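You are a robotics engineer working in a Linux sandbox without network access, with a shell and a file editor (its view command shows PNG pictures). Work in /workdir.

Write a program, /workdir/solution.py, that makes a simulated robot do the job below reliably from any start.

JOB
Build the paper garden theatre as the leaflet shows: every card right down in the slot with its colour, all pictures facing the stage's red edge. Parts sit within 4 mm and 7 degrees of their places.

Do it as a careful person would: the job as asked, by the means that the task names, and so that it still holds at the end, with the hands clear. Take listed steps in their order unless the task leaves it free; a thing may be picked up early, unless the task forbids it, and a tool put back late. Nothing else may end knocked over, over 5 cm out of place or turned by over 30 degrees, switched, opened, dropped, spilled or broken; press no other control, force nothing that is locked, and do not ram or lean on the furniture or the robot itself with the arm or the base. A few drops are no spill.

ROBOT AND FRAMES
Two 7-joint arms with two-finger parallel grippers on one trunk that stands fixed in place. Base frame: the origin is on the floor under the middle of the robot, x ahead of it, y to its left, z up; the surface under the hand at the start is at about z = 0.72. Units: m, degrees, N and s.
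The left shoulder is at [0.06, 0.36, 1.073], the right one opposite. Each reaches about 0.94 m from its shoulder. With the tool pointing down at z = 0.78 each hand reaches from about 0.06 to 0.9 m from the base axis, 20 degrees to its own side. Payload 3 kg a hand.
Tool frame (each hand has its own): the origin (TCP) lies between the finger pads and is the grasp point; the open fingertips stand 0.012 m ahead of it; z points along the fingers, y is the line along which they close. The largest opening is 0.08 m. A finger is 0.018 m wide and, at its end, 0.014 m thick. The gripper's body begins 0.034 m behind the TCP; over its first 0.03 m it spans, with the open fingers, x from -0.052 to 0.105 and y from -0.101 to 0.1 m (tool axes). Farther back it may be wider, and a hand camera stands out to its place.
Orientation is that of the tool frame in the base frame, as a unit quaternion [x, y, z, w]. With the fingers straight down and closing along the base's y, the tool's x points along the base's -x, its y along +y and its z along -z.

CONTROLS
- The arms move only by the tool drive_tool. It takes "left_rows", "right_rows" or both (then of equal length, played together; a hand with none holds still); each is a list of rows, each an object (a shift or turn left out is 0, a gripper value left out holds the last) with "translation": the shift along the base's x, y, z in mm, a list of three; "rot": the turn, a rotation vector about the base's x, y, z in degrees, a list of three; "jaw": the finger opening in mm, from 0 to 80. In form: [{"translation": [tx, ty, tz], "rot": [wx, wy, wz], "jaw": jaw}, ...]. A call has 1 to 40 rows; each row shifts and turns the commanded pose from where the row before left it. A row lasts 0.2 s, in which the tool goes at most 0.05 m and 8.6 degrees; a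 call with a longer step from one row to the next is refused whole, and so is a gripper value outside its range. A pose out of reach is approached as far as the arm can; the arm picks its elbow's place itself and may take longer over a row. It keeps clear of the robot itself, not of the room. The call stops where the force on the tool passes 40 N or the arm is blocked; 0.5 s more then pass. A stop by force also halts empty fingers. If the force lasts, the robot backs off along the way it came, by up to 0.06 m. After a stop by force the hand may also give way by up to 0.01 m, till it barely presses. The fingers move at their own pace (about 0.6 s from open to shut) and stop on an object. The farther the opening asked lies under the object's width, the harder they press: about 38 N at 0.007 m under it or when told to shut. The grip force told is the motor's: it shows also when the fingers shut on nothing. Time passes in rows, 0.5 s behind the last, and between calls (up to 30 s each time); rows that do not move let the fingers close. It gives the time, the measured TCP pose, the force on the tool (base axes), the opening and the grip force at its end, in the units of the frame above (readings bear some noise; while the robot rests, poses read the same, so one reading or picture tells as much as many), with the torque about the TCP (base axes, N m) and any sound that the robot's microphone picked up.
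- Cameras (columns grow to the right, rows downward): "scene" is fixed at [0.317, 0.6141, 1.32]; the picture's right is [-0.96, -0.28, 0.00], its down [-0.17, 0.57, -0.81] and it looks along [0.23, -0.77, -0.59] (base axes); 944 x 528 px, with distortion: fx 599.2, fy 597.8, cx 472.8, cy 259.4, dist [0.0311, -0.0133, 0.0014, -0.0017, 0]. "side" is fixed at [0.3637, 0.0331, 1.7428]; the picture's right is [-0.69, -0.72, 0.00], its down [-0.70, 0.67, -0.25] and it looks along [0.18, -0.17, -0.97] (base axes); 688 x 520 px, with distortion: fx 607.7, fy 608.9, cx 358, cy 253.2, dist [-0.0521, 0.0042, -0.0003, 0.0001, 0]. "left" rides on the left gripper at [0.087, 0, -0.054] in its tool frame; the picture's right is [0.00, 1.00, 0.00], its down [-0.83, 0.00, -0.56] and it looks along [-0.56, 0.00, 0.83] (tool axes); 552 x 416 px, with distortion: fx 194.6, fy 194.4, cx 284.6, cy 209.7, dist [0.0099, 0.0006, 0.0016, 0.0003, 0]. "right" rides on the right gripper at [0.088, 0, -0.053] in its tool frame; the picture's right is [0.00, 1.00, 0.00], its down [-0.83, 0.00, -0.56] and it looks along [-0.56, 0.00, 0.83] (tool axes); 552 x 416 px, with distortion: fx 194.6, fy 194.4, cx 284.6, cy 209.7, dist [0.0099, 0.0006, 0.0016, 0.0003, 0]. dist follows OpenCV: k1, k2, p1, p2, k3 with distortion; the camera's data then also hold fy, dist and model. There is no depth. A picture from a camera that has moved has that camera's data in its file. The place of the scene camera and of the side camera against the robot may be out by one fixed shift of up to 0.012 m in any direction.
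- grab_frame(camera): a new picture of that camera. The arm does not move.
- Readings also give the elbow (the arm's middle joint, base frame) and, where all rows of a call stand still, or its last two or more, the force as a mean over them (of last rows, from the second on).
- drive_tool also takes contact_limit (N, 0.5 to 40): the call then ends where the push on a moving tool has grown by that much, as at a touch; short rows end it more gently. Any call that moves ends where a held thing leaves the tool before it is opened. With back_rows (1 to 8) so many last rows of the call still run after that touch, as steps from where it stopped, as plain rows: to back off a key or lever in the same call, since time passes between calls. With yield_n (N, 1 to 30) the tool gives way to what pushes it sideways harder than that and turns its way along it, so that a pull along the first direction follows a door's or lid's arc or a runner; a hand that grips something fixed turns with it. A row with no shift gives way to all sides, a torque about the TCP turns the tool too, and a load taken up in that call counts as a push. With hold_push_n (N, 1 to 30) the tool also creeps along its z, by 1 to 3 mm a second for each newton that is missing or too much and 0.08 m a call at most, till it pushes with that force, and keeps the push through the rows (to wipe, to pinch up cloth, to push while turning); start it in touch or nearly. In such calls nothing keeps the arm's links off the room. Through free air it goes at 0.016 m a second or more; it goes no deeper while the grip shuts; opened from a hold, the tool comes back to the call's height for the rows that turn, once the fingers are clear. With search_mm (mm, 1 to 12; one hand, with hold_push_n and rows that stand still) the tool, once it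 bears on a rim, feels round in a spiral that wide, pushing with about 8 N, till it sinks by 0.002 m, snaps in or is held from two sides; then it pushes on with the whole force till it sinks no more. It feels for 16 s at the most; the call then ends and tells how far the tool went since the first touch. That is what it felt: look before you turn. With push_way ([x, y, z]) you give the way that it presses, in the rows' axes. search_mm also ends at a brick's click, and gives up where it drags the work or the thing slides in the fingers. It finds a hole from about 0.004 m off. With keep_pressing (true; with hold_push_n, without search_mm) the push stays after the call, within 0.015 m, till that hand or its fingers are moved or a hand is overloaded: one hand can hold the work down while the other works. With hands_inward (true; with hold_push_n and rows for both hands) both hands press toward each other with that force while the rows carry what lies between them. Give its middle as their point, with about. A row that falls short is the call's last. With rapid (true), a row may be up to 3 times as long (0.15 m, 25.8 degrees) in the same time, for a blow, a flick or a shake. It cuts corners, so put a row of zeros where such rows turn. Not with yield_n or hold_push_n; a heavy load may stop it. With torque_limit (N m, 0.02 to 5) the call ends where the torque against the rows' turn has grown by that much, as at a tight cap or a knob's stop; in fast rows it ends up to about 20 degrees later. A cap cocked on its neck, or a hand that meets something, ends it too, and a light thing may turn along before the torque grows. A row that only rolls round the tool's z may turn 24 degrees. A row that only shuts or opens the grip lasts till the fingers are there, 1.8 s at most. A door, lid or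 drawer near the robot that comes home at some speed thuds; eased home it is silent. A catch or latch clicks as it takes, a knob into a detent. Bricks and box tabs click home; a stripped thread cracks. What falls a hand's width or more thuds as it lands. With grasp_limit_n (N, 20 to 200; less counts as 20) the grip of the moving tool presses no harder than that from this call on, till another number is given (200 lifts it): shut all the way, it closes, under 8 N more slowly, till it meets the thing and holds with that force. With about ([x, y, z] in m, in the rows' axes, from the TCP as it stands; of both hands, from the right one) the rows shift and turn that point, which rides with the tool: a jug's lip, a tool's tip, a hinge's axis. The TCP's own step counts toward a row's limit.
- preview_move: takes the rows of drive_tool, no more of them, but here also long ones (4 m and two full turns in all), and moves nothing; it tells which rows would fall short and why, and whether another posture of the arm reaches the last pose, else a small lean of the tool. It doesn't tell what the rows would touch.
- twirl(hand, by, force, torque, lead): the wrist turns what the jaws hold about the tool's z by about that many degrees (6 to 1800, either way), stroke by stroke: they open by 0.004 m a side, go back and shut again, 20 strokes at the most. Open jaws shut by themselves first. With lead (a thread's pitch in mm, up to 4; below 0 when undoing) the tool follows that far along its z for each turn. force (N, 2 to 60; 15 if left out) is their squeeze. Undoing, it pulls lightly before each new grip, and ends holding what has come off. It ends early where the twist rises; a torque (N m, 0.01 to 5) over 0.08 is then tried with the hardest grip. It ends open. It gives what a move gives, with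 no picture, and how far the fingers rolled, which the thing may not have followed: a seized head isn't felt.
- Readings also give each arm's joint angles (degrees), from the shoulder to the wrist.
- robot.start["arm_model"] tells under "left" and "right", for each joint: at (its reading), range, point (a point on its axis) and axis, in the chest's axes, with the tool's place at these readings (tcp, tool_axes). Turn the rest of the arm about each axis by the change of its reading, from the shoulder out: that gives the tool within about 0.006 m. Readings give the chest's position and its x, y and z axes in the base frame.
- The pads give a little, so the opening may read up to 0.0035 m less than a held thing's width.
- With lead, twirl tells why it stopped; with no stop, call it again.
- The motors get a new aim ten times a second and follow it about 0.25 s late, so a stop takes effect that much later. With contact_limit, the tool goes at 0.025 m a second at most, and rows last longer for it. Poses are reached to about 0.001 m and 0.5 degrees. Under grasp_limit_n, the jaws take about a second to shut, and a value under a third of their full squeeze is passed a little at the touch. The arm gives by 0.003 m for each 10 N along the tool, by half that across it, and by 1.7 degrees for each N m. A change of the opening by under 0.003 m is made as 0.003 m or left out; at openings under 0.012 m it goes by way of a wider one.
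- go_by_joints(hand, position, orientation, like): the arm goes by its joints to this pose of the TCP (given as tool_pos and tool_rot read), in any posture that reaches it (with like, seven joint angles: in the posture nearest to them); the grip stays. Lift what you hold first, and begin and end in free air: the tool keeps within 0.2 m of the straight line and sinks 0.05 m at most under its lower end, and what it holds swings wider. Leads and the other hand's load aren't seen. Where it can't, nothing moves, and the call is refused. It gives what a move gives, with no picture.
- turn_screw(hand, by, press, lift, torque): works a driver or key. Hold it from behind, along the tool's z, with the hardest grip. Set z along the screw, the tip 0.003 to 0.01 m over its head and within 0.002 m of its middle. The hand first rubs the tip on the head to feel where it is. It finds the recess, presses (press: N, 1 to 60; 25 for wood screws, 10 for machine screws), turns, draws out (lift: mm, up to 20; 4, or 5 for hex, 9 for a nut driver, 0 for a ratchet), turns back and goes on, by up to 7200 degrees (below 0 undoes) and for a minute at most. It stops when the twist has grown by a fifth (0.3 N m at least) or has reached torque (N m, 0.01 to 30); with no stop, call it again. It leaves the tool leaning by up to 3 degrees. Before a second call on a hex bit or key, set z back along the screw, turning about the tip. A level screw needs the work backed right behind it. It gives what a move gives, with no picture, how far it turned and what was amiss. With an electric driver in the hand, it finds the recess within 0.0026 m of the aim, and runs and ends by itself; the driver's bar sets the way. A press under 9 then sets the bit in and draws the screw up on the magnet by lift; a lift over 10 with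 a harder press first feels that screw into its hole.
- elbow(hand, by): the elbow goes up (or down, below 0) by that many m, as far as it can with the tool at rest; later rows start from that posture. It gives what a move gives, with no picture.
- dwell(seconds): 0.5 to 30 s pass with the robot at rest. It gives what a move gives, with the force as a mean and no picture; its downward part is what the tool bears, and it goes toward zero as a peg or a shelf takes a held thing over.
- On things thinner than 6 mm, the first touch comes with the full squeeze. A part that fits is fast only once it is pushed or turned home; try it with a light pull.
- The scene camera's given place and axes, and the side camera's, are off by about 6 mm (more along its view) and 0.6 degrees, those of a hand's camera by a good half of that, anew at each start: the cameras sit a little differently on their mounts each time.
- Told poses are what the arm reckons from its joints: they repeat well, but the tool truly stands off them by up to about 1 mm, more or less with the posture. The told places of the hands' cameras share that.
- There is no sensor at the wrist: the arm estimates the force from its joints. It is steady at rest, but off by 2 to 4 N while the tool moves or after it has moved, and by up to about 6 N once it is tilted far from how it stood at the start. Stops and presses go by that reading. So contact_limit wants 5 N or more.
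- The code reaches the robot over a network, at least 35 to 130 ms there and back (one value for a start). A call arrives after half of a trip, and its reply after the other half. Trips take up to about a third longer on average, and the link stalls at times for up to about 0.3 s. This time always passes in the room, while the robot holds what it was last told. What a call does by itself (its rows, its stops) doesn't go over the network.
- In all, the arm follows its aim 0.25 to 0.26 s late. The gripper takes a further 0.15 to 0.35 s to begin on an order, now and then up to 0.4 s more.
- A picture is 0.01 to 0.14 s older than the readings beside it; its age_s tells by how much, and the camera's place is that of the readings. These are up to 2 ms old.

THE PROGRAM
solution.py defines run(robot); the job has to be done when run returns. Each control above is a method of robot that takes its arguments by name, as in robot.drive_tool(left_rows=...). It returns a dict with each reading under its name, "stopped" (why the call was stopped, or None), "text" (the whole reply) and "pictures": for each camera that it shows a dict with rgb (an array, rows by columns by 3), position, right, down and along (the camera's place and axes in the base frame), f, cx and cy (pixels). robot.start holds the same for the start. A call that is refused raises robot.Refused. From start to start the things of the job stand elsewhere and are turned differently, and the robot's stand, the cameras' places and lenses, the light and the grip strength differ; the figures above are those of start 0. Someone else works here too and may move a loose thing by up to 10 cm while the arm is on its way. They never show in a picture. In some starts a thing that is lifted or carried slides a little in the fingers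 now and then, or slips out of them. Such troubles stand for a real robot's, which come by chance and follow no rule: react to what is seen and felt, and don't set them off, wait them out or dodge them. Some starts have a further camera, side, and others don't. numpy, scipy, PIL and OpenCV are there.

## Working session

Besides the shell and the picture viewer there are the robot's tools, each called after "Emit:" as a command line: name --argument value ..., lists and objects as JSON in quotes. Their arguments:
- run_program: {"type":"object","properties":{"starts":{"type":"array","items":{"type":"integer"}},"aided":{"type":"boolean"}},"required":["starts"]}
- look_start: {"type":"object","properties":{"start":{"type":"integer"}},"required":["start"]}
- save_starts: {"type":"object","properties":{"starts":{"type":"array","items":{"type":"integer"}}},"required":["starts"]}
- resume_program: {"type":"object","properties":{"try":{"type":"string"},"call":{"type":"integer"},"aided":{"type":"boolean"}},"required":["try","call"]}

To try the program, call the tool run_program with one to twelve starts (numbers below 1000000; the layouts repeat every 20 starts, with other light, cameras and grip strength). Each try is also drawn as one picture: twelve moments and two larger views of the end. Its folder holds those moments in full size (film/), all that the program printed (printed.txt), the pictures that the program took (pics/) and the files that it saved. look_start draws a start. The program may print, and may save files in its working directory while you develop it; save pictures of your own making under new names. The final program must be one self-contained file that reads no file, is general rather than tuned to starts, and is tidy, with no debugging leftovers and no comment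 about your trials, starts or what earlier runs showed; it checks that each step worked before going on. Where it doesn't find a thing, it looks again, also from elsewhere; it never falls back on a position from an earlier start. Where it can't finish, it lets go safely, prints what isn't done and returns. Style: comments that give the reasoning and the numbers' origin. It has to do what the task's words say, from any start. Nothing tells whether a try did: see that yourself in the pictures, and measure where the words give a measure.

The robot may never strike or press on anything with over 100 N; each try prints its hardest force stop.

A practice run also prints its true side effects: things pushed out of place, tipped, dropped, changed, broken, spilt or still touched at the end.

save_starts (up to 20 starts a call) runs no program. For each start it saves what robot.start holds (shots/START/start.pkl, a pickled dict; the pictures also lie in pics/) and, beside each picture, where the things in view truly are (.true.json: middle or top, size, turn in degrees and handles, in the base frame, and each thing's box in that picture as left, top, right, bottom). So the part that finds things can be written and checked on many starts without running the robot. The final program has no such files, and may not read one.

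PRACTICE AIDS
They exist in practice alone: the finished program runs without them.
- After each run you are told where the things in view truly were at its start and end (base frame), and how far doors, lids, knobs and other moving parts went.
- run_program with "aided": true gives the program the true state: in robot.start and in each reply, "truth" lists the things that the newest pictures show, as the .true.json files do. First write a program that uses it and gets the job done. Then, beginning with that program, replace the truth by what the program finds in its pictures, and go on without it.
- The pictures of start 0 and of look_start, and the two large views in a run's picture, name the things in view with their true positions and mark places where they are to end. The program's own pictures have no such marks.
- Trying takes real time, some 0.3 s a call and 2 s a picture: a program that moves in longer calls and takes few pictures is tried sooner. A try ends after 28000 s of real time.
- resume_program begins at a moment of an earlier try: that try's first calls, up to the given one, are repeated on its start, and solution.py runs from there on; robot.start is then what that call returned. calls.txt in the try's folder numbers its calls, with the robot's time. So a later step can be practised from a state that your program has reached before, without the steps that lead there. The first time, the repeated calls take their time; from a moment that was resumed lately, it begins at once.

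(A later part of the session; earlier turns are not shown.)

```bash
cd /workdir && awk -F'[][ ]' '$2>=1760 && $2<=1865' runs/024_start125/log.txt | cut -c1-250; echo; awk -F'[][ ]' '$2>=1300 && $2<=1400' runs/024_start125/log.txt | cut -c1-250
```

```text
[1764 3507s 3546r]   measure 216 tulip NONE e0.03 c-0.45 v1.00 [-0.24, -0.13] err [-8.8 22.4 10.4] true yaw -64.0 tilt 90 z [0.726, 0.729]
[1764 3507s 3546r] PRINT the tulip is not where it was; looking again
[1769 3514s 3552r]   register 217 True [643.38, -130.87, 743.21, 0.11, 0.01, -0.56] [-0.9, -0.1, -0.0, -0.0, 0.0, -0.0] e0.76
[1786 3542s 3589r]   spot 218 tulip [0.76, 0.75, 0.74, 0.72, 0.71] err [-0.4  0.1  2.1] true yaw -64.0 tilt 90 z [0.726, 0.729]
[1790 3567s 3601r]   measure 219 tulip [-0.1  0.2 -0.7 -0.2 -4.8 -0.2] e0.65 c0.30 v0.99 [0.63, 0.71, 0.62, 0.42, 0.54, 0.78, 0.85, 0.73] err [-0.3  0.3  1.4] true yaw -64.0 tilt 90 z [0.726, 0.729]
[1790 3567s 3611r] route tulip right(-0,52) z[ 0. -0. -1.] w25 t-0 > left(0,4) z[0. 1. 0.] w3 t0 > right(0,52) z[ 0. -1.  0.] w3 t0 T0 220 blockers [] 10cpu
[1794 3587s 3619r]   elbow right [ 259.8 -469.  1306.7] [ 258.2 -390.2 1331. ] [-17.5, 23.8, 21.7, 139.5, -26.2, 20.0, -169.1]
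[1797 3590s 3621r]   measure 221 tulip [ 0.1 -0.7  0.3 -0.  -0.  -0.4] e0.68 c0.51 v1.00 [0.91, 0.91] err [-0.8 -0.3  1.7] true yaw -64.0 tilt 90 z [0.726, 0.729]
[1800 3594s 3624r]   measure 222 tulip [ 0.1 -0.  -0.   0.  -0.   0.1] e0.67 c0.50 v1.00 [0.91, 0.91, 0.72] err [-0.8 -0.4  1.7] true yaw -64.0 tilt 90 z [0.726, 0.729]
[1803 3603s 3629r] STOP right stopped in row 7 (right hand): the force on the tool changed by as much as was asked; the comma None [ 614.3 -285.5  743.6] [1.1, 0.5, 0.5] 0.0371
[1809 3612s 3637r] PRINT the grip on the tulip is 0.0 mm wide, not 24.9; looking again
[1813 3617s 3643r]   register 223 True [643.7, -130.94, 744.24, 0.1, 0.02, -0.67] [0.3, -0.1, 1.0, -0.0, 0.0, -0.1] e0.74
[1813 3617s 3652r] route tulip right(-0,55) z[-0.  -0.6 -0.8] w24 t-0 > left(0,22) z[0. 1. 0.] w3 t0 > right(0,55) z[ 0. -1.  0.] w3 t0 T0 224 blockers [] 9cpu
[1821 3641s 3663r]   measure 225 tulip [ 0.3  0.8 -1.8 -0.   0.   0.2] e0.67 c0.44 v1.00 [0.9, 0.83] err [-0.  -0.2  0.9] true yaw -64.0 tilt 90 z [0.726, 0.729]
[1826 3647s 3666r]   measure 226 tulip [-0.  0. -0. -0. -0.  0.] e0.68 c0.43 v1.00 [0.9, 0.83, 0.84] err [ 0.  -0.2  0.9] true yaw -64.0 tilt 90 z [0.726, 0.729]
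[1829 3655s 3672r] STOP right stopped in row 3 (right hand): the force on the tool changed by as much as was asked; the comma None [ 622.  -283.3  745.9] [-1.9, 0.6, 0.0] 0.0367
[1835 3664s 3677r] PRINT the grip on the tulip is 0.0 mm wide, not 24.2; looking again
[1840 3669s 3682r]   register 227 True [644.24, -130.56, 744.05, 0.11, 0.02, -0.63] [0.5, 0.4, -0.2, 0.0, 0.0, 0.0] e0.77
[1840 3669s 3691r] route tulip right(-0,52) z[ 0. -0. -1.] w25 t-0 > left(0,4) z[0. 1. 0.] w3 t0 > right(0,52) z[ 0. -1.  0.] w3 t0 T0 228 blockers [] 9cpu
[1847 3692s 3701r]   measure 229 tulip [-0.3 -1.5  0.6  0.  -0.  -0.4] e0.68 c0.55 v1.00 [0.91, 0.94] err [-0.8 -0.5  1.3] true yaw -64.0 tilt 90 z [0.726, 0.729]
[1849 3694s 3703r]   measure 230 tulip [ 0.  -0.   0.1  0.  -0.   0. ] e0.67 c0.54 v1.00 [0.92, 0.94, 0.76] err [-0.8 -0.5  1.3] true yaw -64.0 tilt 90 z [0.726, 0.729]
[1852 3703s 3708r] STOP right stopped in row 6 (right hand): the force on the tool changed by as much as was asked; the comma None [ 614.6 -285.6  743.6] [1.2, 0.7, 0.3] 0.0371
[1858 3712s 3712r] PRINT the grip on the tulip is 0.0 mm wide, not 24.9; looking again
[1862 3716s 3717r]   register 231 True [643.57, -131.03, 744.32, 0.11, 0.02, -0.66] [-0.7, -0.5, 0.3, -0.0, 0.0, -0.0] e0.74
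[1862 3716s 3717r] GIVEUP toadstool
[1862 3716s 3718r] route rose right(0,46) z[ 0. -1.  0.] w3 t0 T0 232 blockers [] 0cpu

[1309 2515s 2526r]   spot 148 daisy [0.88, 0.88, 0.87, 0.87, 0.87] err [ 0.   0.8 -0.3] true yaw -80.0 tilt 85 z [0.723, 0.742]
[1313 2540s 2539r]   measure 149 daisy [ 0.6  0.1 -0.1 -0.4  0.4  0.5] e0.56 c0.71 v0.96 [0.63, 0.82, 0.8, 0.93, 0.83, 0.63, 0.83, 0.87] err [-0.   0.6  0.1] true yaw -80.0 tilt 85 z [0.723, 0.742]
[1313 2540s 2549r] route daisy left(3,53) z[-0.2 -0.6  0.7] w28 t-0 > right(-3,22) z[0.7 0.7 0. ] w3 t0 > left(0,58) z[-0.3 -0.9  0. ] w3 t0 T0 150 blockers [] 10cpu
[1323 2571s 2565r]   elbow left [ 344.1  219.9 1152. ] [ 280.   160.1 1208.1] [36.9, 51.8, 19.7, 85.9, -21.4, 46.1, -115.5]
[1324 2571s 2566r]   measure 151 daisy [ 0.3  0.4  0.6  0.5  1.4 -0.1] e0.60 c0.72 v0.96 [0.92, 0.91] err [-0.3 -0.1 -0.5] true yaw -80.0 tilt 85 z [0.723, 0.742]
[1326 2574s 2569r]   measure 152 daisy [-0.1 -0.1 -0.2 -0.  -0.4 -0. ] e0.61 c0.73 v0.97 [0.93, 0.91, 0.85] err [-0.2  0.  -0.4] true yaw -80.0 tilt 85 z [0.723, 0.742]
[1334 2596s 2607r] PRINT the grip on the daisy is 0.0 mm wide, not 27.7; looking again
[1338 2601s 2613r]   register 153 True [643.9, -130.73, 742.93, 0.1, 0.0, -0.61] [-16.6, -11.4, -0.8, -0.0, 0.0, -0.7] e0.70
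[1338 2601s 2623r] route daisy left(3,53) z[-0.2 -0.6  0.7] w28 t-0 > right(-3,22) z[0.7 0.7 0. ] w3 t0 > left(0,58) z[-0.3 -0.9  0. ] w3 t0 T0 154 blockers [] 10cpu
[1343 2622s 2635r]   measure 155 daisy [  4.1  -0.5   4.4   2.5 -23.8   9. ] e0.62 c0.71 v0.96 [0.91, 0.91] err [-0.3 -0.7  0. ] true yaw -90.0 tilt 90 z [0.726, 0.729]
[1343 2622s 2655r] route daisy right(0,2) z[0. 0. 1.] w16 t-0 > left(0,58) z[-0.3 -0.9  0. ] w3 t0 T0 156 blockers ['rose'] 19cpu
[1343 2622s 2655r] CLEAR daisy rose
[1343 2622s 2657r] route rose right(0,46) z[ 0. -1.  0.] w3 t0 T0 157 blockers [] 2cpu
[1353 2663s 2677r]   elbow right [ 290.  -427.8 1293.9] [ 275.  -354.9 1319. ] [-7.0, 27.2, 22.6, 133.7, -26.1, 23.1, -82.6]
[1354 2663s 2678r]   measure 158 rose [ 0.9  0.4  0.3  0.   1.3 -0. ] e0.58 c0.52 v0.93 [0.82, 0.75] err [0.2 0.2 1. ] true yaw -91.0 tilt 0 z [0.726, 0.787]
[1356 2665s 2680r]   measure 159 rose [ 0. -0. -0. -0.  0. -0.] e0.59 c0.52 v0.93 [0.82, 0.75, 0.21] err [0.2 0.2 1. ] true yaw -91.0 tilt 0 z [0.726, 0.787]
[1363 2680s 2698r]   lift [ 0.6  1.  -0.1] [ 0.2  0.4 -0.4]
[1363 2680s 2698r]   took rose jaw 3.2 [-0.   0.  -0.7  0.   0.   0. ] [-10.4, 18.3, 18.6, 145.9, -18.8, 17.7, -64.5] err [-0.8  0.3  0.5] true yaw -90.0 tilt 0 z [0.752, 0.812]
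[1371 2692s 2731r]   sink 0.8 [-0.6  0. ] [0.1, 0.6, 0.5] err [ 0.2 -0.3 -0.1] true yaw -91.0 tilt 0 z [0.726, 0.787]
[1378 2701s 2741r]   measure 160 rose [ 0.1  0.7  0.3  0.   0.  -0. ] e0.56 c0.30 v0.93 [0.77, 0.49] err [ 0.4 -0.4  0.9] true yaw -91.0 tilt 0 z [0.726, 0.787]
[1378 2701s 2741r] PARKED rose None
[1378 2701s 2751r] route daisy right(0,2) z[0. 0. 1.] w16 t-0 > left(0,58) z[-0.3 -0.9  0. ] w3 t0 T0 161 blockers [] 10cpu
[1385 2721s 2761r]   measure 162 daisy [-0.5  0.1 -1.3  0.   0.  -0. ] e0.55 c0.70 v0.93 [0.89, 0.82] err [-0.4 -0.2  1.3] true yaw -90.0 tilt 90 z [0.726, 0.729]
[1387 2723s 2763r]   measure 163 daisy [-0.1 -0.   0.1  0.  -0.  -0. ] e0.54 c0.71 v0.94 [0.89, 0.82, 0.7] err [-0.4 -0.1  1.3] true yaw -90.0 tilt 90 z [0.726, 0.729]
[1390 2733s 2769r] STOP right stopped in row 9 (right hand): the force on the tool changed by as much as was asked; the comma None [ 531.1 -309.7  738.4] [0.0, 1.2, -0.6] 0.028
[1395 2740s 2778r]   lift [0.2 0.  0.3] [ 0.1  0.3 -0.3]
[1395 2740s 2778r]   took daisy jaw 15.0 [-0.8  0.   0.5  0.  -0.  -0. ] [-29.1, 30.4, 28.5, 137.3, -42.7, 20.6, -142.7] err [0.  0.  0.3] true yaw -90.0 tilt 90 z [0.751, 0.754]
[1399 2748s 2786r]   elbow right [ 256.  -517.1 1281.1] [ 234.9 -353.9 1349.1] [-8.7, 18.5, 23.1, 137.4, 69.1, 36.9, -156.9]
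```

```bash
cd /workdir && cat src/b_kit.py | sed -n 1,150p
```

```text
# ---------------------------------------------------------------------------
# The kit. Sizes and colours are the printed kit's own, measured on its cards.
# A card's frame: x to the right as its picture is seen, y up from its foot,
# z out of the picture. The stage's frame: origin on its top in the middle of
# the third long slot, x away from the red edge, z up.
# ---------------------------------------------------------------------------

CARD = 3.0            # thickness of every card
TAB = 13.0            # the tab that goes into a slot
STAGE_HEIGHT = 17.0   # the stage's top over the board
BOARD = 6.0           # the board's top over the table
RASTER = 4            # cells per mm of a drawn shape

CREAM, WOOD, LAWN = (235, 226, 204), (177, 146, 109), (175, 190, 144)
LEAF, BARK = (88, 140, 78), (116, 80, 58)


def oval(x, y, a, b=None, angle=0.0, start=0.0, end=360.0):
    t = np.radians(np.linspace(start, end, 33))
    points = np.c_[a * np.cos(t), (b or a) * np.sin(t), 0 * t]
    return place(turn(z=angle), points)[:, :2] + (x, y)


def box(x0, x1, y0, y1):
    return np.array([(x0, y0), (x1, y0), (x1, y1), (x0, y1)], float)


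def mirrored(half):
    half = np.array(half, float)
    return np.vstack([half, half[::-1] * (-1, 1)])


def petals(y, count, first, ring, a, b):
    angles = first + np.arange(count) * 360 / count
    return [oval(ring * np.cos(np.radians(t)), y + ring * np.sin(np.radians(t)), a, b, t)
            for t in angles]


def notch(x, y, depth, mouth):
    """A 3.6 mm cut with a chamfered mouth; depth above 0 cuts upward."""
    way, lip = np.sign(depth), mouth / 2 - 1.8
    return mirrored([(mouth / 2, -way), (mouth / 2, 0), (1.8, way * lip), (1.8, depth)]) + (x, y)


def along_edge(ring, spacing):
    """Evenly spaced points on a closed line, and its direction at each."""
    ring = np.vstack([ring, ring[:1]])
    run = np.r_[0, np.cumsum(np.linalg.norm(np.diff(ring, axis=0), axis=1))]
    count = max(int(run[-1] / spacing), 4)
    at = (np.arange(count) + 0.5) * run[-1] / count
    sides = np.minimum(np.searchsorted(run, at), len(ring) - 1)
    points = np.c_[np.interp(at, run, ring[:, 0]), np.interp(at, run, ring[:, 1])]
    return points, unit(ring[sides] - ring[sides - 1])


def at_level(points, z=0.0):
    return np.c_[points, np.full(len(points), z)]


def chroma(rgb):
    """Colour without brightness: red against green, yellow against blue."""
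    r, g, b = np.moveaxis(np.log(np.asarray(rgb, np.float32) + 12), -1, 0)
    return np.stack([r - g, (r + g) / 2 - b], -1)


class Shape:
    """A flat shape of some thickness, with a picture on its +z face."""

    def __init__(self, plain, cuts=(), paint=(), border=0.0, lines=(), colour=CREAM,
                 back=CREAM, faces=(-CARD / 2, CARD / 2)):
        self.faces, self.back = faces, chroma(back)
        self.corner = np.vstack(list(plain) + [s for _, art in paint for s in art]).min(0) - 12
        size = self.cell(np.vstack(list(plain) + [s for _, art in paint for s in art]).max(0) + 12)
        solid = np.zeros(size[::-1].astype(int), np.uint8)
        picture = np.full(solid.shape + (3,), colour, np.uint8)
        for ink, art in paint:
            self.fill(picture, art, ink)
            self.fill(solid, art, 1)
        # A small card is cut out round its figure, leaving a border, above the tab.
        self.lines = list(lines) + (self.rings_of(solid) if border else [])
        solid = np.uint8(cv2.distanceTransform(1 - solid, cv2.DIST_L2, 5) < border * RASTER)
        solid[:int(self.cell((0, TAB))[1] + 0.5)] = 0
        self.fill(solid, plain, 1)
        cv2.drawContours(solid, cv2.findContours(solid, cv2.RETR_EXTERNAL, 1)[0], -1, 1, -1)
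        self.fill(solid, cuts, 0)
        self.rings = self.rings_of(solid)
        self.distance = (cv2.distanceTransform(1 - solid, cv2.DIST_L2, 5)
                         - cv2.distanceTransform(solid, cv2.DIST_L2, 5)) / RASTER
        self.low, self.high = np.vstack(self.rings).min(0), np.vstack(self.rings).max(0)
        self.middle = np.r_[(self.low + self.high) / 2, np.mean(faces)]
        self.span = np.linalg.norm(self.high - self.low)
        self.radius = np.hypot(self.span, faces[1] - faces[0]) / 2
        self.edges = {"coarse": self.edge_points(self.span / 16),
                      "fine": self.edge_points(min(self.span / 45, 3.0))}
        colours_at = lambda points: chroma(picture[tuple(self.cell(points).astype(int).T[::-1])])
        self.spots = self.inner_points(np.sqrt(solid.sum() / 45) / RASTER, 1.0)
        self.colours = colours_at(self.spots)
        dense = self.inner_points(self.span / 40, 1.0)
        self.painted = at_level(dense[norm(colours_at(dense) - self.back) > 0.25])
        # Points on the rims, for clearances.
        rim = np.vstack([along_edge(ring, 4.0)[0] for ring in self.rings])
        levels = np.linspace(*faces, 2 + int((faces[1] - faces[0]) / 10))
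        self.skin = np.vstack([at_level(rim, z) for z in levels])
        self.wires = ([at_level(ring, z) for ring in self.rings for z in faces]
                      + [at_level(line, faces[1]) for line in lines])

    def cell(self, points):
        return (np.asarray(points) - self.corner) * RASTER

    def fill(self, image, polygons, value):
        for polygon in polygons:
            cv2.fillPoly(image, [np.round(16 * (self.cell(polygon) - 0.5)).astype(np.int32)],
                         value, shift=4)

    def rings_of(self, image):
        return [(cv2.approxPolyDP(ring, 1.0, True)[:, 0] + 0.5) / RASTER + self.corner
                for ring in cv2.findContours(image, cv2.RETR_LIST, 1)[0] if len(ring) > 10 * RASTER]

    def outside(self, points):
        """Distance of points from the outline, in its plane; below 0 inside."""
        cells = self.cell(points[..., :2])
        near = np.clip(cells, 0, np.array(self.distance.shape[::-1]) - 1)
        return (self.distance[near[..., 1].astype(int), near[..., 0].astype(int)]
                + np.linalg.norm(cells - near, axis=-1) / RASTER)

    def gap(self, points):
        """Distance of points from the solid."""
        return np.maximum(self.outside(points), np.maximum(self.faces[0] - points[..., 2],
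                                                           points[..., 2] - self.faces[1]))

    def inner_points(self, spacing, margin):
        points = grid(*(np.arange(a + spacing / 2, b, spacing) for a, b in zip(self.low, self.high)))
        return points[self.outside(points) < -margin]

    def edge_points(self, spacing):
        """Points and directions of the cut edge and of printed lines, which of them are
        printed, and the way that a card's cut wall faces there."""
        walks = [along_edge(ring, spacing) for ring in self.rings + self.lines]
        points, ways = (np.vstack(a) for a in zip(*walks))
        printed = np.concatenate([np.full(len(w[0]), i >= len(self.rings)) for i, w in enumerate(walks)])
        walls = np.c_[ways[:, 1], -ways[:, 0]]
        walls *= np.sign(self.outside(points + walls) - self.outside(points - walls))[:, None]
        # The foot of a thick plate is blurred by its shadow.
        return points, ways, printed, walls * ~printed[:, None] * (np.ptp(self.faces) <= CARD)


def figure(*paint):
    foot = mirrored([(6.8, 0), (8, 2), (8, TAB), (10, TAB), (10, TAB + 3)])
```

```bash
cd /workdir && awk -F'[][ ]' '$2>=262 && $2<=345' runs/024_start131/log.txt | cut -c1-330; awk '$1>=296 && $1<=306' runs/024_start131/joints.txt | cut -c1-200
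```

```text
[262 446s 540r]   measure 23 butterfly [ 2.  -1.2  0.   0.   1.3  0. ] e0.59 c0.26 v0.94 [0.8, 0.54] err [0.3 0.9 0.3] true yaw -90.0 tilt 0 z [0.726, 0.787]
[262 446s 540r] route butterfly right(0,52) z[ 0. -1.  0.] w3 t0 T0 24 blockers [] 0cpu
[264 448s 543r]   measure 25 butterfly [ 0. -0.  0. -0.  0.  0.] e0.58 c0.26 v0.94 [0.79, 0.54, 0.2] err [0.3 0.9 0.3] true yaw -90.0 tilt 0 z [0.726, 0.787]
[271 462s 560r]   lift [ 0.2 -0.5  1. ] [-1.1  0.  -0.4]
[271 462s 560r]   took butterfly jaw 3.0 [ 0.5  0.  -1.2  0.  -0.   0. ] [-6.8, 20.7, 12.6, 139.3, -12.4, 21.0, -73.2] err [ 0.4  1.4 -0.1] true yaw -90.0 tilt 0 z [0.751, 0.812]
[273 463s 566r] INJECT butterfly
[274 466s 568r] PRINT the butterfly slipped out of the right hand; looking again
[280 473s 575r]   register 26 True [610.33, -19.08, 744.11, -0.03, -0.01, 0.06] [0.3, -0.4, 0.5, 0.0, -0.0, 0.1] e0.78
[289 490s 585r]   elbow right [ 236.9 -526.1 1291. ] [ 234.9 -525.1 1294. ] [-62.4, 41.2, 71.7, 154.7, 18.6, -11.7, -82.7]
[296 502s 592r]   elbow right [ 234.  -527.1 1292.9] [ 235.1 -527.1 1293. ] [-62.6, 41.3, 71.4, 154.9, 17.1, -11.6, -81.7]
[297 502s 611r]   spot 27 butterfly [0.95, 0.95, 0.95, 0.94, 0.94] err [0.8 1.5 0.7] true yaw 165.0 tilt 84 z [0.721, 0.752]
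[301 528s 623r]   elbow right [ 241.9 -523.  1288.9] [ 255.  -425.  1327.1] [-29.8, 25.7, 29.4, 127.2, 65.7, 25.8, -124.3]
[302 528s 624r]   measure 28 butterfly [-0.2 -0.4  0.  -0.3  0.3 -0.6] e0.57 c0.69 v0.96 [0.79, 0.78, 0.78, 0.8, 0.87, 0.8, 0.82, 0.58] err [0.6 1.1 0.9] true yaw 165.0 tilt 84 z [0.721, 0.752]
[302 528s 634r] route butterfly right(3,53) z[-0.3 -0.3  0.9] w32 t-0 > left(-9,7) z[ 1. -0.  0.] w3 t0 > right(0,52) z[ 0. -1.  0.] w3 t0 T0 29 blockers [] 9cpu
[304 543s 641r] STOP right stopped in row 7 (right hand): the force on the tool passed its limit at 47 N (the readings are None [ 606.8 -226.   793.6] [0.3, 0.3, 4.5] 0.0148
[305 544s 643r]   TRAVEL the right hand met something on its way [ 633.  -329.6  852.3  -71.7  123.8   25.9] [ 595.4 -214.6  768.4  110.9 -112.7  -22. ] [ 606.8 -251.9  795.3  113.1 -135.3  -21.9] [2.8, 31.8, 6.3, 117.3, 11.5, 41.1, -80.8] [-1.6  0.8 -0.8] clock: 544.2 left_tool_pos: [0.4194, 0.4497, 1.0704] left_tool_rot: [0.00
[305 544s 643r] PRINT the right hand met something on its way; looking again
[309 550s 650r]   register 31 True [610.21, -18.93, 744.14, -0.03, -0.01, 0.07] [-0.1, 0.2, 0.0, 0.0, -0.0, 0.0] e0.78
[309 550s 659r] route butterfly right(3,53) z[-0.3 -0.3  0.9] w32 t-0 > left(-9,7) z[ 1. -0.  0.] w3 t0 > right(0,52) z[ 0. -1.  0.] w3 t0 T0 32 blockers [] 9cpu
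[315 568s 669r]   measure 33 butterfly [-0.7 -0.3  0.9  0.1  0.4 -0.1] e0.60 c0.57 v1.00 [0.78, 0.91] err [ 0.3  1.2 -0.2] true yaw 165.0 tilt 85 z [0.721, 0.752]
[317 570s 670r]   measure 34 butterfly [ 0.1  0.1 -0.   0.1 -0.1  0.1] e0.61 c0.61 v1.00 [0.78, 0.91, 0.88] err [ 0.3  1.3 -0.3] true yaw 165.0 tilt 85 z [0.721, 0.752]
[320 580s 678r] STOP right stopped in row 10 (right hand): the force on the tool changed by as much as was asked; the comm None [ 566.8 -229.9  753.3] [-0.2, -0.7, 1.0] 0.0441
[326 591s 687r] PRINT the grip on the butterfly is 0.0 mm wide, not 32.3; looking again
[330 596s 694r]   register 35 True [610.38, -18.71, 743.73, -0.02, -0.02, 0.01] [0.2, 0.2, -0.4, 0.0, -0.0, -0.1] e0.78
[330 596s 704r] noroute 36 butterfly
[330 596s 704r] PRINT there is no way to get the butterfly from where it is into its slot; looking again
[334 613s 715r]   register 37 True [610.92, -19.1, 743.7, -0.01, -0.01, 0.08] [0.5, -0.4, -0.0, 0.0, 0.0, 0.1] e0.78
[334 613s 726r] noroute 38 butterfly
[334 613s 726r] PRINT there is no way to get the butterfly from where it is into its slot; looking again
[338 630s 737r]   register 39 True [611.02, -19.04, 743.81, -0.0, -0.01, 0.08] [0.1, 0.1, 0.1, 0.0, 0.0, -0.0] e0.78
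[338 630s 737r] GIVEUP butterfly
[338 630s 739r] route lupin right(0,58) z[ 0. -1.  0.] w3 t0 T0 40 blockers [] 2cpu
[345 643s 757r]   measure 41 lupin NONE e0.16 c0.04 v0.91 [0.4, -0.14] err [-73.8   0.2   0.9] true yaw -85.0 tilt 0 z [0.726, 0.789]
[345 643s 757r] PRINT the lupin is not where it was; looking again
296 e r 512.0 -210.0 858.0 -0.472 0.813 0.171 0.296 -62.6 41.3 71.4 154.9 17.1 -11.6 -81.7 -0.1 -1.7 0.3
298 d r 618.0 -204.0 835.0 -0.5 0.866 0.0 -0.001 6.0 26.7 9.4 120.8 -7.9 33.1 -38.9 -1.6 -0.4 0.0
300 d r 633.0 -330.0 853.0 -0.47 0.813 0.17 0.298 -58.2 39.2 56.9 131.6 29.8 11.9 -101.0 0.9 -2.6 0.0
301 e r 633.0 -330.0 852.0 -0.471 0.813 0.17 0.297 -29.8 25.7 29.4 127.2 65.7 25.8 -124.3 -1.2 -0.9 -0.8
303 d r 615.0 -276.0 812.0 -0.595 0.791 0.123 0.073 -4.0 28.1 10.2 123.2 22.8 31.5 -88.6 -0.6 -1.1 1.2
304 d r 607.0 -226.0 794.0 -0.676 0.71 0.122 -0.155 10.2 38.1 3.0 104.0 1.1 60.4 -75.0 0.3 0.3 4.5
305 d r 607.0 -252.0 795.0 -0.636 0.761 0.123 -0.02 2.8 31.8 6.3 117.3 11.5 41.1 -80.8 -1.6 0.8 -0.8
306 d r 612.0 4.0 963.0 -0.707 0.707 -0.001 0.0 25.4 25.9 9.2 99.2 -5.0 55.2 -53.4 -0.8 0.9 0.1
```

```bash
cd /workdir && sed -n 150,310p src/b_kit.py
```

```text
    foot = mirrored([(6.8, 0), (8, 2), (8, TAB), (10, TAB), (10, TAB + 3)])
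    return Shape([foot], paint=paint, border=1.5)


def flower(*head):
    stalk = [box(-1.9, 1.9, 12, 40), oval(-6.1, 24.6, 9.3, 4, -56), oval(6.1, 26.2, 9.9, 4, 56)]
    return figure((LEAF, stalk), *head)


def wide_card(colour, window=None, paint=()):
    outline = mirrored([(58.5, 0), (60, 2.5), (60, TAB), (72, TAB), (72, 113)])
    cuts = [notch(x, 113, -8, 7) for x in (-56, 56)]
    if window:
        half, top = window
        cuts.append(np.vstack([[(-half, 20), (half, 20)], oval(0, 62, half, top - 62, end=180)]))
    return Shape([outline], cuts, paint, colour=colour)


def comb():
    cuts = [notch(x, 0, 11, 12) for x in range(-60, 61, 30)] + [notch(x, 32, -8, 7) for x in (-69, 69)]
    return Shape([box(-76, 76, 0, 32)], cuts, colour=(125, 62, 62), back=(125, 62, 62))


class Block:
    """A plain box that is only kept clear of and not looked for."""

    def __init__(self, x0, x1, y0, y1, z0, z1):
        self.low, self.high, self.faces = np.array([x0, y0]), np.array([x1, y1]), (z0, z1)
        first, last = np.array([x0, y0, z0]), np.array([x1, y1, z1])
        self.middle, self.half = (first + last) / 2, (last - first) / 2
        self.radius = norm(self.half)
        self.skin = np.vstack([grid(*(np.linspace(a, b, min(2 + int((b - a) / 8), 20) if i == edge else 2)
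                                      for i, (a, b) in enumerate(zip(first, last))))
                               for edge in range(3)])
        self.wires = [at_level(box(x0, x1, y0, y1), z) for z in (z0, (z0 + z1) / 2, z1)] + [
            at_level(box(x0, x1, z0, z1), y)[:, [0, 2, 1]] for y in (y0, y1)]

    def outside(self, points):
        return (np.abs(points[..., :2] - self.middle[:2]) - self.half[:2]).max(-1)

    def gap(self, points):
        beyond = np.abs(points - self.middle) - self.half
        return norm(np.maximum(beyond, 0)) + np.minimum(beyond.max(-1), 0)


# A card that stands on the stage's top with its picture toward the red edge.
UPRIGHT = pose(axes=[[0, 0, -1], [-1, 0, 0], [0, 1, 0]])


class Thing:
    """A shape and where it is."""

    def __init__(self, name, shape, where=None):
        self.name, self.shape, self.pose = name, shape, where


# A place for a part in the stage's frame, and how far the part sinks into it.
Slot = namedtuple("Slot", "pose entry")


class Part(Thing):
    """A card of the kit. Its pose is None while it isn't known."""

    def __init__(self, name, kind, shape, seat):
        super().__init__(name, shape)
        self.kind, self.seat = kind, seat
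        self.holder = None   # the slot that it came from
        self.last = None     # where it was known to be before


def kit_parts():
    """The parts in the leaflet's order; each slot is the one with the part's colour."""
    cards = [
        ("bird", 45, -17, figure(
            (BARK, [box(-3.9, 3.9, TAB, 32)]),
            ((66, 108, 175), [oval(0, 39, 9.9, 7.9, 15), oval(6.9, 48, 5.3),
                              [(-15, 49), (-15, 41.7), (-9.4, 37), (-8.7, 42.4)]]),
            ((228, 158, 60), [[(10.6, 50), (14.7, 48.4), (10.6, 46.5)]]))),
        ("tree", 45, 16, figure(
            ((176, 98, 62), [mirrored([(6, TAB), (7.9, 24)])]),
            (BARK, [box(-1.8, 1.8, 24, 38)]),
            ((58, 112, 58), [oval(0, 49.1, 12.8)]))),
        ("butterfly", 15, -26, flower(
            ((214, 116, 42), [oval(s * 8.4, 52.8, 8, 5.7, s * 45) for s in (-1, 1)]
             + [oval(s * 6.2, 42, 5.2, 4.2, -s * 45) for s in (-1, 1)]),
            ((62, 46, 38), [oval(0, 47.3, 1.7, 8.8)]))),
        ("lupin", 15, 27, flower(
            ((128, 88, 160), [mirrored([(8, 32), (10.2, 36), (4.6, 60.5), (3, 62)])]))),
        ("tulip", -15, -36, flower(
            ((218, 176, 50), [oval(s * 5.1, 49.4, 5.5, 10.8, -s * 12) for s in (-1, 0, 1)]))),
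        ("daisy", -15, 36, flower(
            ((240, 238, 232), petals(48.2, 10, 0, 7.5, 5.5, 2.9)),
            ((218, 170, 45), [oval(0, 48.2, 3.9)]))),
        ("watering can", -78, -50, figure(
            ((62, 150, 150), [box(-9, 7, TAB, 40), oval(-9, 28.2, 6.1, 6.7), oval(13, 37.2, 2.2),
                              [(7, 19.5), (15, 36.3), (11, 38), (7, 28)]]))),
        ("toadstool", -78, 45, figure(
            ((218, 200, 156), [box(-6, 6, TAB, 32)]),
            ((175, 68, 60), [oval(0, 31.2, 15, end=180)]))),
        ("rose", -45, -41, flower(
            ((212, 126, 148), petals(47.2, 5, 90, 6.7, 5.8, 5.8) + [oval(0, 47.2, 5)]))),
        ("gate", -45, 0, figure(
            ((140, 94, 58), [mirrored([(3.3, TAB), (3.3, 40), (0, 44.6)]) + (x, 0)
                             for x in (-11.4, -3.8, 3.8, 11.4)]))),
        ("backdrop", 60, 0, wide_card((165, 198, 222), paint=[
            ((140, 180, 105), [box(-72, 72, 0, 54)])])),
        ("green arch", 30, 0, wide_card((140, 185, 120), (37, 87))),
        ("yellow arch", 0, 0, wide_card((232, 208, 110), (44, 91))),
        ("purple arch", -30, 0, wide_card((180, 152, 205), (52, 94))),
        ("pink arch", -60, 0, wide_card((235, 160, 175), (59, 98))),
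    ]
    parts = [Part(name, "figure" if shape.span < 100 else "wide", shape, Slot(shift(x, y, -TAB) @ UPRIGHT, TAB))
             for name, x, y, shape in cards]
    # The wide cards stand 100 mm over the stage. A comb's 11 mm notches go into
    # their 8 mm ones, and the sign's 8 mm notches into the combs' 8 mm ones.
    for name, y in (("right comb", -56), ("left comb", 56)):
        parts.append(Part(name, "comb", comb(), Slot(shift(0, y, 80.5) @ turn(z=90) @ UPRIGHT, 19.5)))
    sign = Shape([box(-69, 69, 0, 22), oval(0, 22, 50, 18, end=180)],
                 [notch(x, 0, 8, 7) for x in (-56, 56)],
                 [((215, 110, 125), [oval(x, 13, 7) for x in (-39, 39)] + [oval(0, 29, 5)])],
                 lines=[oval(x, 13, 7) for x in (-39, 39)])
    return parts + [Part("sign", "sign", sign, Slot(shift(-69, 0, 96.5) @ UPRIGHT, 16.0))]


def stage_shape(parts):
    """The stage with its coloured dots, which lie symmetric and so measure best."""
    dots, slots = [], []
    for part in parts:
        x, y = part.seat.pose[:2, 3]
        if part.kind == "figure":
            dots.append(oval(x - 8, y, 4.2))
            slots.append(box(x - 2, x + 2, y - 9, y + 9))
        elif part.kind == "wide":
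            dots += [oval(x, -71, 5.3), oval(x, 71, 5.3)]
            slots.append(box(x - 2, x + 2, -61, 61))
    shape = Shape([box(-95, 75, -80, 80)], lines=dots, colour=LAWN, faces=(-STAGE_HEIGHT, 0))
    shape.wires += map(at_level, slots)
    return shape


# The gripper, in its tool frame, from the robot's description; a finger thickens
# from 14 mm at its pad toward its root. Profiles are drawn in the tool's y and z.
PROFILE = pose(axes=[[0, 0, 1], [1, 0, 0], [0, 1, 0]])
SIDES = turn(z=[0, 180])
FINGERTIP = 12.0
FINGER = Shape([[(0, FINGERTIP), (14, FINGERTIP), (14, -4), (24, -20), (29, -34), (0, -34)]],
               faces=(-9.5, 9.5))
PALM = Block(-101, 101, -100, -34, -33, 33)
BRACKETS = Block(-32, 32, -95, -34, -52, 105)
WRIST = Block(-60, 60, -270, -100, -60, 60)
PAD = np.array([(x, 0, z) for x in (-7, -3.5, 0, 3.5, 7) for z in (-3, 0, 3, 6, 9)], float)


def gripper(tool, jaw):
    """The solids of a gripper; its camera sits inside the last one."""
    fingers = [Thing("finger", FINGER, tool @ side @ shift(y=jaw / 2) @ PROFILE) for side in SIDES]
    return fingers + [Thing("hand", shape, tool @ PROFILE) for shape in (PALM, WRIST, BRACKETS)]
```

```bash
cd /workdir && grep -E "register|STOP|PRINT|TRAVEL" runs/024_start131/log.txt | awk -F'[][ ]' '$2>=330 && $2<=1000' | cut -c1-200; awk '$1>=334 && $1<=350' runs/024_start131/joints.txt | cut -c1-200; ls runs/024_start131 | grep -v -E "^(m[0-9]|p[0-9])"; ls runs/024_start131/film
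```

```text
[330 596s 694r]   register 35 True [610.38, -18.71, 743.73, -0.02, -0.02, 0.01] [0.2, 0.2, -0.4, 0.0, -0.0, -0.1] e0.78
[330 596s 704r] PRINT there is no way to get the butterfly from where it is into its slot; looking again
[334 613s 715r]   register 37 True [610.92, -19.1, 743.7, -0.01, -0.01, 0.08] [0.5, -0.4, -0.0, 0.0, 0.0, 0.1] e0.78
[334 613s 726r] PRINT there is no way to get the butterfly from where it is into its slot; looking again
[338 630s 737r]   register 39 True [611.02, -19.04, 743.81, -0.0, -0.01, 0.08] [0.1, 0.1, 0.1, 0.0, 0.0, -0.0] e0.78
[345 643s 757r] PRINT the lupin is not where it was; looking again
[350 651s 768r]   register 42 True [651.34, -5.4, 743.91, 0.0, -0.01, 5.49] [40.3, 13.6, 0.1, 0.0, -0.0, 5.4] e0.75
[374 710s 830r] PRINT the lupin is not where it was; looking again
[376 713s 835r]   TRAVEL the right hand met something on its way [ 583.2 -288.4  791.   155.8  -89.7    0.5] [629.8  12.5 962.7 155.8 -89.7   0.5] [ 582.8 -289.   802.9  155.9  -89.8    0.4] [17.1, 25
[464 882s 1000r] PRINT there is no way to get the lupin from where it is into its slot; looking again
[468 896s 1010r]   register 61 True [688.64, 21.68, 743.57, 0.01, -0.01, 11.31] [39.7, 23.4, -0.3, 0.0, -0.0, 5.8] e0.73
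[468 896s 1017r] PRINT there is no way to get the lupin from where it is into its slot; looking again
[472 910s 1025r]   register 63 True [688.61, 21.79, 743.73, 0.02, -0.01, 11.29] [-0.0, 0.1, 0.2, 0.0, -0.0, -0.0] e0.77
[472 910s 1033r] PRINT there is no way to get the lupin from where it is into its slot; looking again
[476 924s 1041r]   register 65 True [688.66, 21.72, 744.17, 0.01, -0.02, 11.33] [0.0, -0.1, 0.4, -0.0, -0.0, 0.0] e0.78
[494 954s 1072r] PRINT the tulip slipped out of the right hand; looking again
[500 962s 1079r]   register 70 True [688.65, 21.74, 744.26, 0.01, -0.02, 11.33] [-0.0, 0.0, 0.1, 0.0, -0.0, -0.0] e0.77
[538 1038s 1160r]   register 76 True [689.02, 21.33, 743.92, 0.02, -0.02, 11.24] [0.3, -0.5, -0.3, 0.0, 0.0, -0.1] e0.75
[571 1102s 1257r] PRINT there is no way to get the butterfly from where it is into its slot; looking again
[575 1125s 1272r]   register 82 True [689.05, 21.13, 744.06, 0.02, -0.03, 11.3] [-0.0, -0.2, 0.1, -0.0, -0.0, 0.1] e0.75
[575 1125s 1284r] PRINT there is no way to get the daisy from where it is into its slot; looking again
[579 1140s 1293r]   register 84 True [689.15, 20.72, 743.9, 0.02, -0.03, 11.3] [0.0, -0.4, -0.2, 0.0, -0.0, 0.0] e0.74
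[579 1140s 1302r] PRINT there is no way to get the daisy from where it is into its slot; looking again
[583 1154s 1312r]   register 86 True [689.44, 21.41, 743.74, 0.03, -0.04, 11.31] [0.4, 0.6, -0.2, 0.0, -0.0, 0.0] e0.78
[583 1154s 1321r] PRINT there is no way to get the daisy from where it is into its slot; looking again
[587 1170s 1331r]   register 88 True [689.61, 21.05, 743.67, 0.03, -0.04, 11.3] [0.1, -0.4, -0.1, 0.0, -0.0, -0.0] e0.77
[587 1170s 1341r] PRINT there is no way to get the daisy from where it is into its slot; looking again
[591 1186s 1351r]   register 90 True [689.38, 21.25, 743.07, 0.03, -0.05, 11.32] [-0.2, 0.2, -0.6, 0.0, -0.0, 0.0] e0.77
[609 1218s 1387r]   register 94 True [688.34, 20.6, 743.79, 0.04, -0.05, 11.45] [-1.2, -0.4, 0.7, 0.0, 0.0, 0.1] e0.74
[640 1265s 1451r] PRINT the toadstool slipped out of the right hand; looking again
[646 1273s 1458r]   register 99 True [688.58, 21.14, 743.98, 0.04, -0.05, 11.41] [0.4, 0.5, 0.2, -0.0, -0.0, -0.0] e0.77
[695 1373s 1559r]   TRAVEL the right hand met something on its way [ 640.5   57.5  817.5  116.4 -116.4   20.9] [ 580.9 -280.1  793.8  -90.   155.9    0. ] [ 578.7 -280.3  808.7   90.  -155.6   -1.1] [
[695 1373s 1559r] PRINT the right hand met something on its way; looking again
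[699 1378s 1566r]   register 107 True [688.78, 21.03, 744.02, 0.04, -0.06, 11.4] [0.2, -0.1, 0.0, -0.0, -0.0, -0.0] e0.75
[833 1621s 1817r]   register 127 True [688.13, 20.99, 743.32, 0.03, -0.05, 11.33] [-0.6, 0.1, -0.7, -0.0, 0.0, -0.1] e0.73
[859 1662s 1879r] PRINT the rose slipped out of the right hand; looking again
[865 1670s 1887r]   register 132 True [688.39, 21.09, 744.11, 0.03, -0.06, 11.42] [0.3, 0.1, 0.8, -0.0, -0.0, 0.1] e0.76
[904 1746s 1981r]   register 139 True [688.44, 20.31, 743.74, 0.04, -0.05, 11.44] [-0.1, -0.8, -0.4, 0.0, 0.0, 0.0] e0.74
[926 1781s 2030r] PRINT the gate is not where it was; looking again
[931 1788s 2038r]   register 143 True [687.58, 19.0, 743.75, 0.03, -0.06, 11.45] [-1.1, -1.1, 0.0, -0.0, -0.0, 0.0] e0.78
335 d r 616.0 -1.0 962.0 -0.502 0.865 -0.002 0.0 30.0 25.9 3.3 99.0 -2.0 55.2 -26.1 -0.3 -1.1 -0.1
337 d r 722.0 -40.0 906.0 -0.707 0.708 0.001 0.0 20.8 43.9 6.8 78.0 -5.3 58.4 -61.4 -1.1 -0.4 -0.1
339 d r 426.0 -288.0 800.0 -0.499 0.866 -0.002 0.002 10.9 9.8 0.1 160.0 -0.9 9.8 -48.1 1.1 2.1 -0.2
340 d r 426.0 -288.0 791.0 -0.5 0.866 -0.002 0.001 11.1 12.0 -0.2 159.5 -1.2 8.3 -47.9 -2.0 -1.6 0.5
342 d r 466.0 -289.0 790.0 0.708 -0.707 -0.001 0.006 2.5 15.6 5.8 152.0 -8.1 13.2 -74.1 -6.0 -1.3 1.2
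343 d r 508.0 -289.0 791.0 0.865 -0.501 -0.002 0.005 -3.1 19.6 10.0 144.5 -12.5 17.1 -101.5 -8.7 -4.5 1.8
344 d r 511.0 -287.0 791.0 0.866 -0.501 0.002 -0.002 -3.2 19.9 10.2 144.4 -12.4 16.1 -101.6 -5.1 -4.2 1.8
346 d r 512.0 -286.0 830.0 0.866 -0.5 0.003 -0.003 -5.9 13.0 13.9 145.6 -8.3 21.5 -104.7 -1.2 -1.2 -1.0
347 d r 590.0 2.0 963.0 0.866 -0.5 0.003 -0.003 14.3 23.8 22.3 104.5 -11.1 53.4 -78.6 -0.4 -0.6 0.2
349 d r 484.0 -40.0 906.0 0.708 -0.706 -0.001 -0.001 16.6 12.1 20.2 130.9 -6.6 37.8 -48.4 0.2 -1.2 0.6
calls.txt
film
film.png
joints.txt
log.txt
pics
printed.txt
solution.py
00_0s.png
01_62s.png
02_140s.png
03_289s.png
04_461s.png
05_930s.png
06_1154s.png
07_1579s.png
08_1944s.png
09_2404s.png
10_3280s.png
11_3459s.png
```

View /workdir/runs/024_start131/film.png

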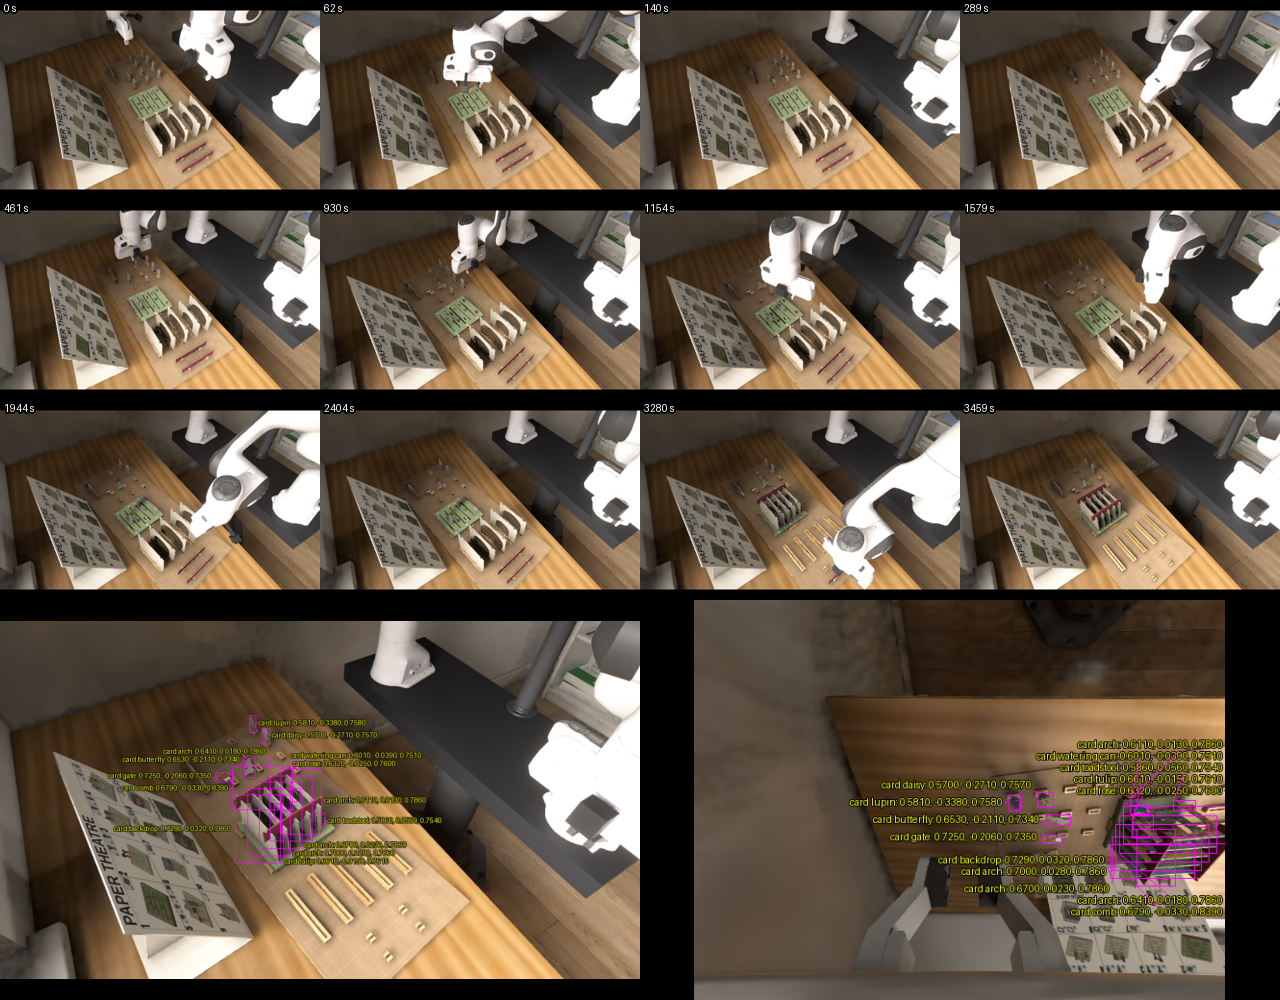

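```bash
cd /workdir && grep -E "standing|calib|stage " runs/024_start131/log.txt | cut -c1-520; grep -h "standing" runs/02[34]_*/log.txt | grep -c None; grep "standing" runs/0{19,2[0-4]}_*/log.txt | grep None | cut -c1-420
```

```text
[6 11s 39r] stage [607.4 -21.3 745.1   0.    0.   -0.1]
[22 48s 57r] calib 1 right 7 [1.28, 1.95, 3.05, -0.24, -0.1, 0.02] [609.55, -20.0, 744.62, -0.06, -0.01, -0.05] [0.019999999552965164, 0.009999999776482582]
[42 80s 74r] calib 2 left 7 [-0.68, 0.86, -0.14, -0.26, -0.15, 0.02] [608.86, -20.85, 743.99, -0.04, 0.03, 0.08] [0.019999999552965164, 0.009999999776482582]
[92 140s 170r] standing 3 22 [('backd', [82.0, 199.0]), ('green', [-90.0, 201.0]), ('yello', [25.0, 200.0]), ('purpl', [-149.0, 200.0]), ('pink ', [-33.0, 199.0])]
[92 140s 186r] standing 4 22 [('right', [-29.0, 315.0]), ('left ', [-37.0, 360.0])]
[92 140s 192r] standing 5 22 [('sign', [75.0, -288.0])]
[127 213s 302r] standing 6 14 [('bird', [-69.0, -206.0]), ('tree', [6.0, -140.0]), ('butte', [-70.0, -274.0]), ('lupin', [-144.0, -342.0]), ('tulip', [-144.0, -206.0]), ('daisy', None), ('water', [-69.0, -342.0]), ('toads', [-68.0, -139.0]), ('rose', [-143.0, -139.0]), ('gate', [-203.0, 351.0])]
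[186 315s 375r] standing 7 30 [('bird', [-69.0, -206.0]), ('tree', [6.0, -140.0]), ('butte', [-70.0, -274.0]), ('lupin', [-144.0, -342.0]), ('tulip', [-144.0, -206.0]), ('daisy', None), ('water', [-69.0, -342.0]), ('toads', [-68.0, -139.0]), ('rose', [-143.0, -139.0]), ('gate', [-203.0, 351.0])]
[186 315s 375r] calib 8 left 7 [-0.67, 0.88, -0.11, -0.25, -0.16, 0.02] [608.86, -20.85, 743.96, -0.03, 0.04, 0.08] [0.019999999552965164, 0.009999999776482582]
[187 334s 384r] calib 9 right 7 [1.26, 1.97, 3.08, -0.23, -0.09, 0.0] [609.54, -20.0, 744.57, -0.07, -0.01, -0.03] [0.019999999552965164, 0.009999999776482582]
2
runs/019_start103/log.txt:[130 211s 427r] standing 6 15 [('bird', [-69.0, -207.0]), ('tree', [5.0, -140.0]), ('butte', [-69.0, -275.0]), ('lupin', [-144.0, -343.0]), ('tulip', [-144.0, -207.0]), ('daisy', None), ('water', [-70.0, -343.0]), ('toads', [-72.0, -140.0]), ('rose', [-144.0, -140.0]), ('gate', [6.0, -207.0])]
runs/024_start131/log.txt:[127 213s 302r] standing 6 14 [('bird', [-69.0, -206.0]), ('tree', [6.0, -140.0]), ('butte', [-70.0, -274.0]), ('lupin', [-144.0, -342.0]), ('tulip', [-144.0, -206.0]), ('daisy', None), ('water', [-69.0, -342.0]), ('toads', [-68.0, -139.0]), ('rose', [-143.0, -139.0]), ('gate', [-203.0, 351.0])]
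runs/024_start131/log.txt:[186 315s 375r] standing 7 30 [('bird', [-69.0, -206.0]), ('tree', [6.0, -140.0]), ('butte', [-70.0, -274.0]), ('lupin', [-144.0, -342.0]), ('tulip', [-144.0, -206.0]), ('daisy', None), ('water', [-69.0, -342.0]), ('toads', [-68.0, -139.0]), ('rose', [-143.0, -139.0]), ('gate', [-203.0, 351.0])]
```

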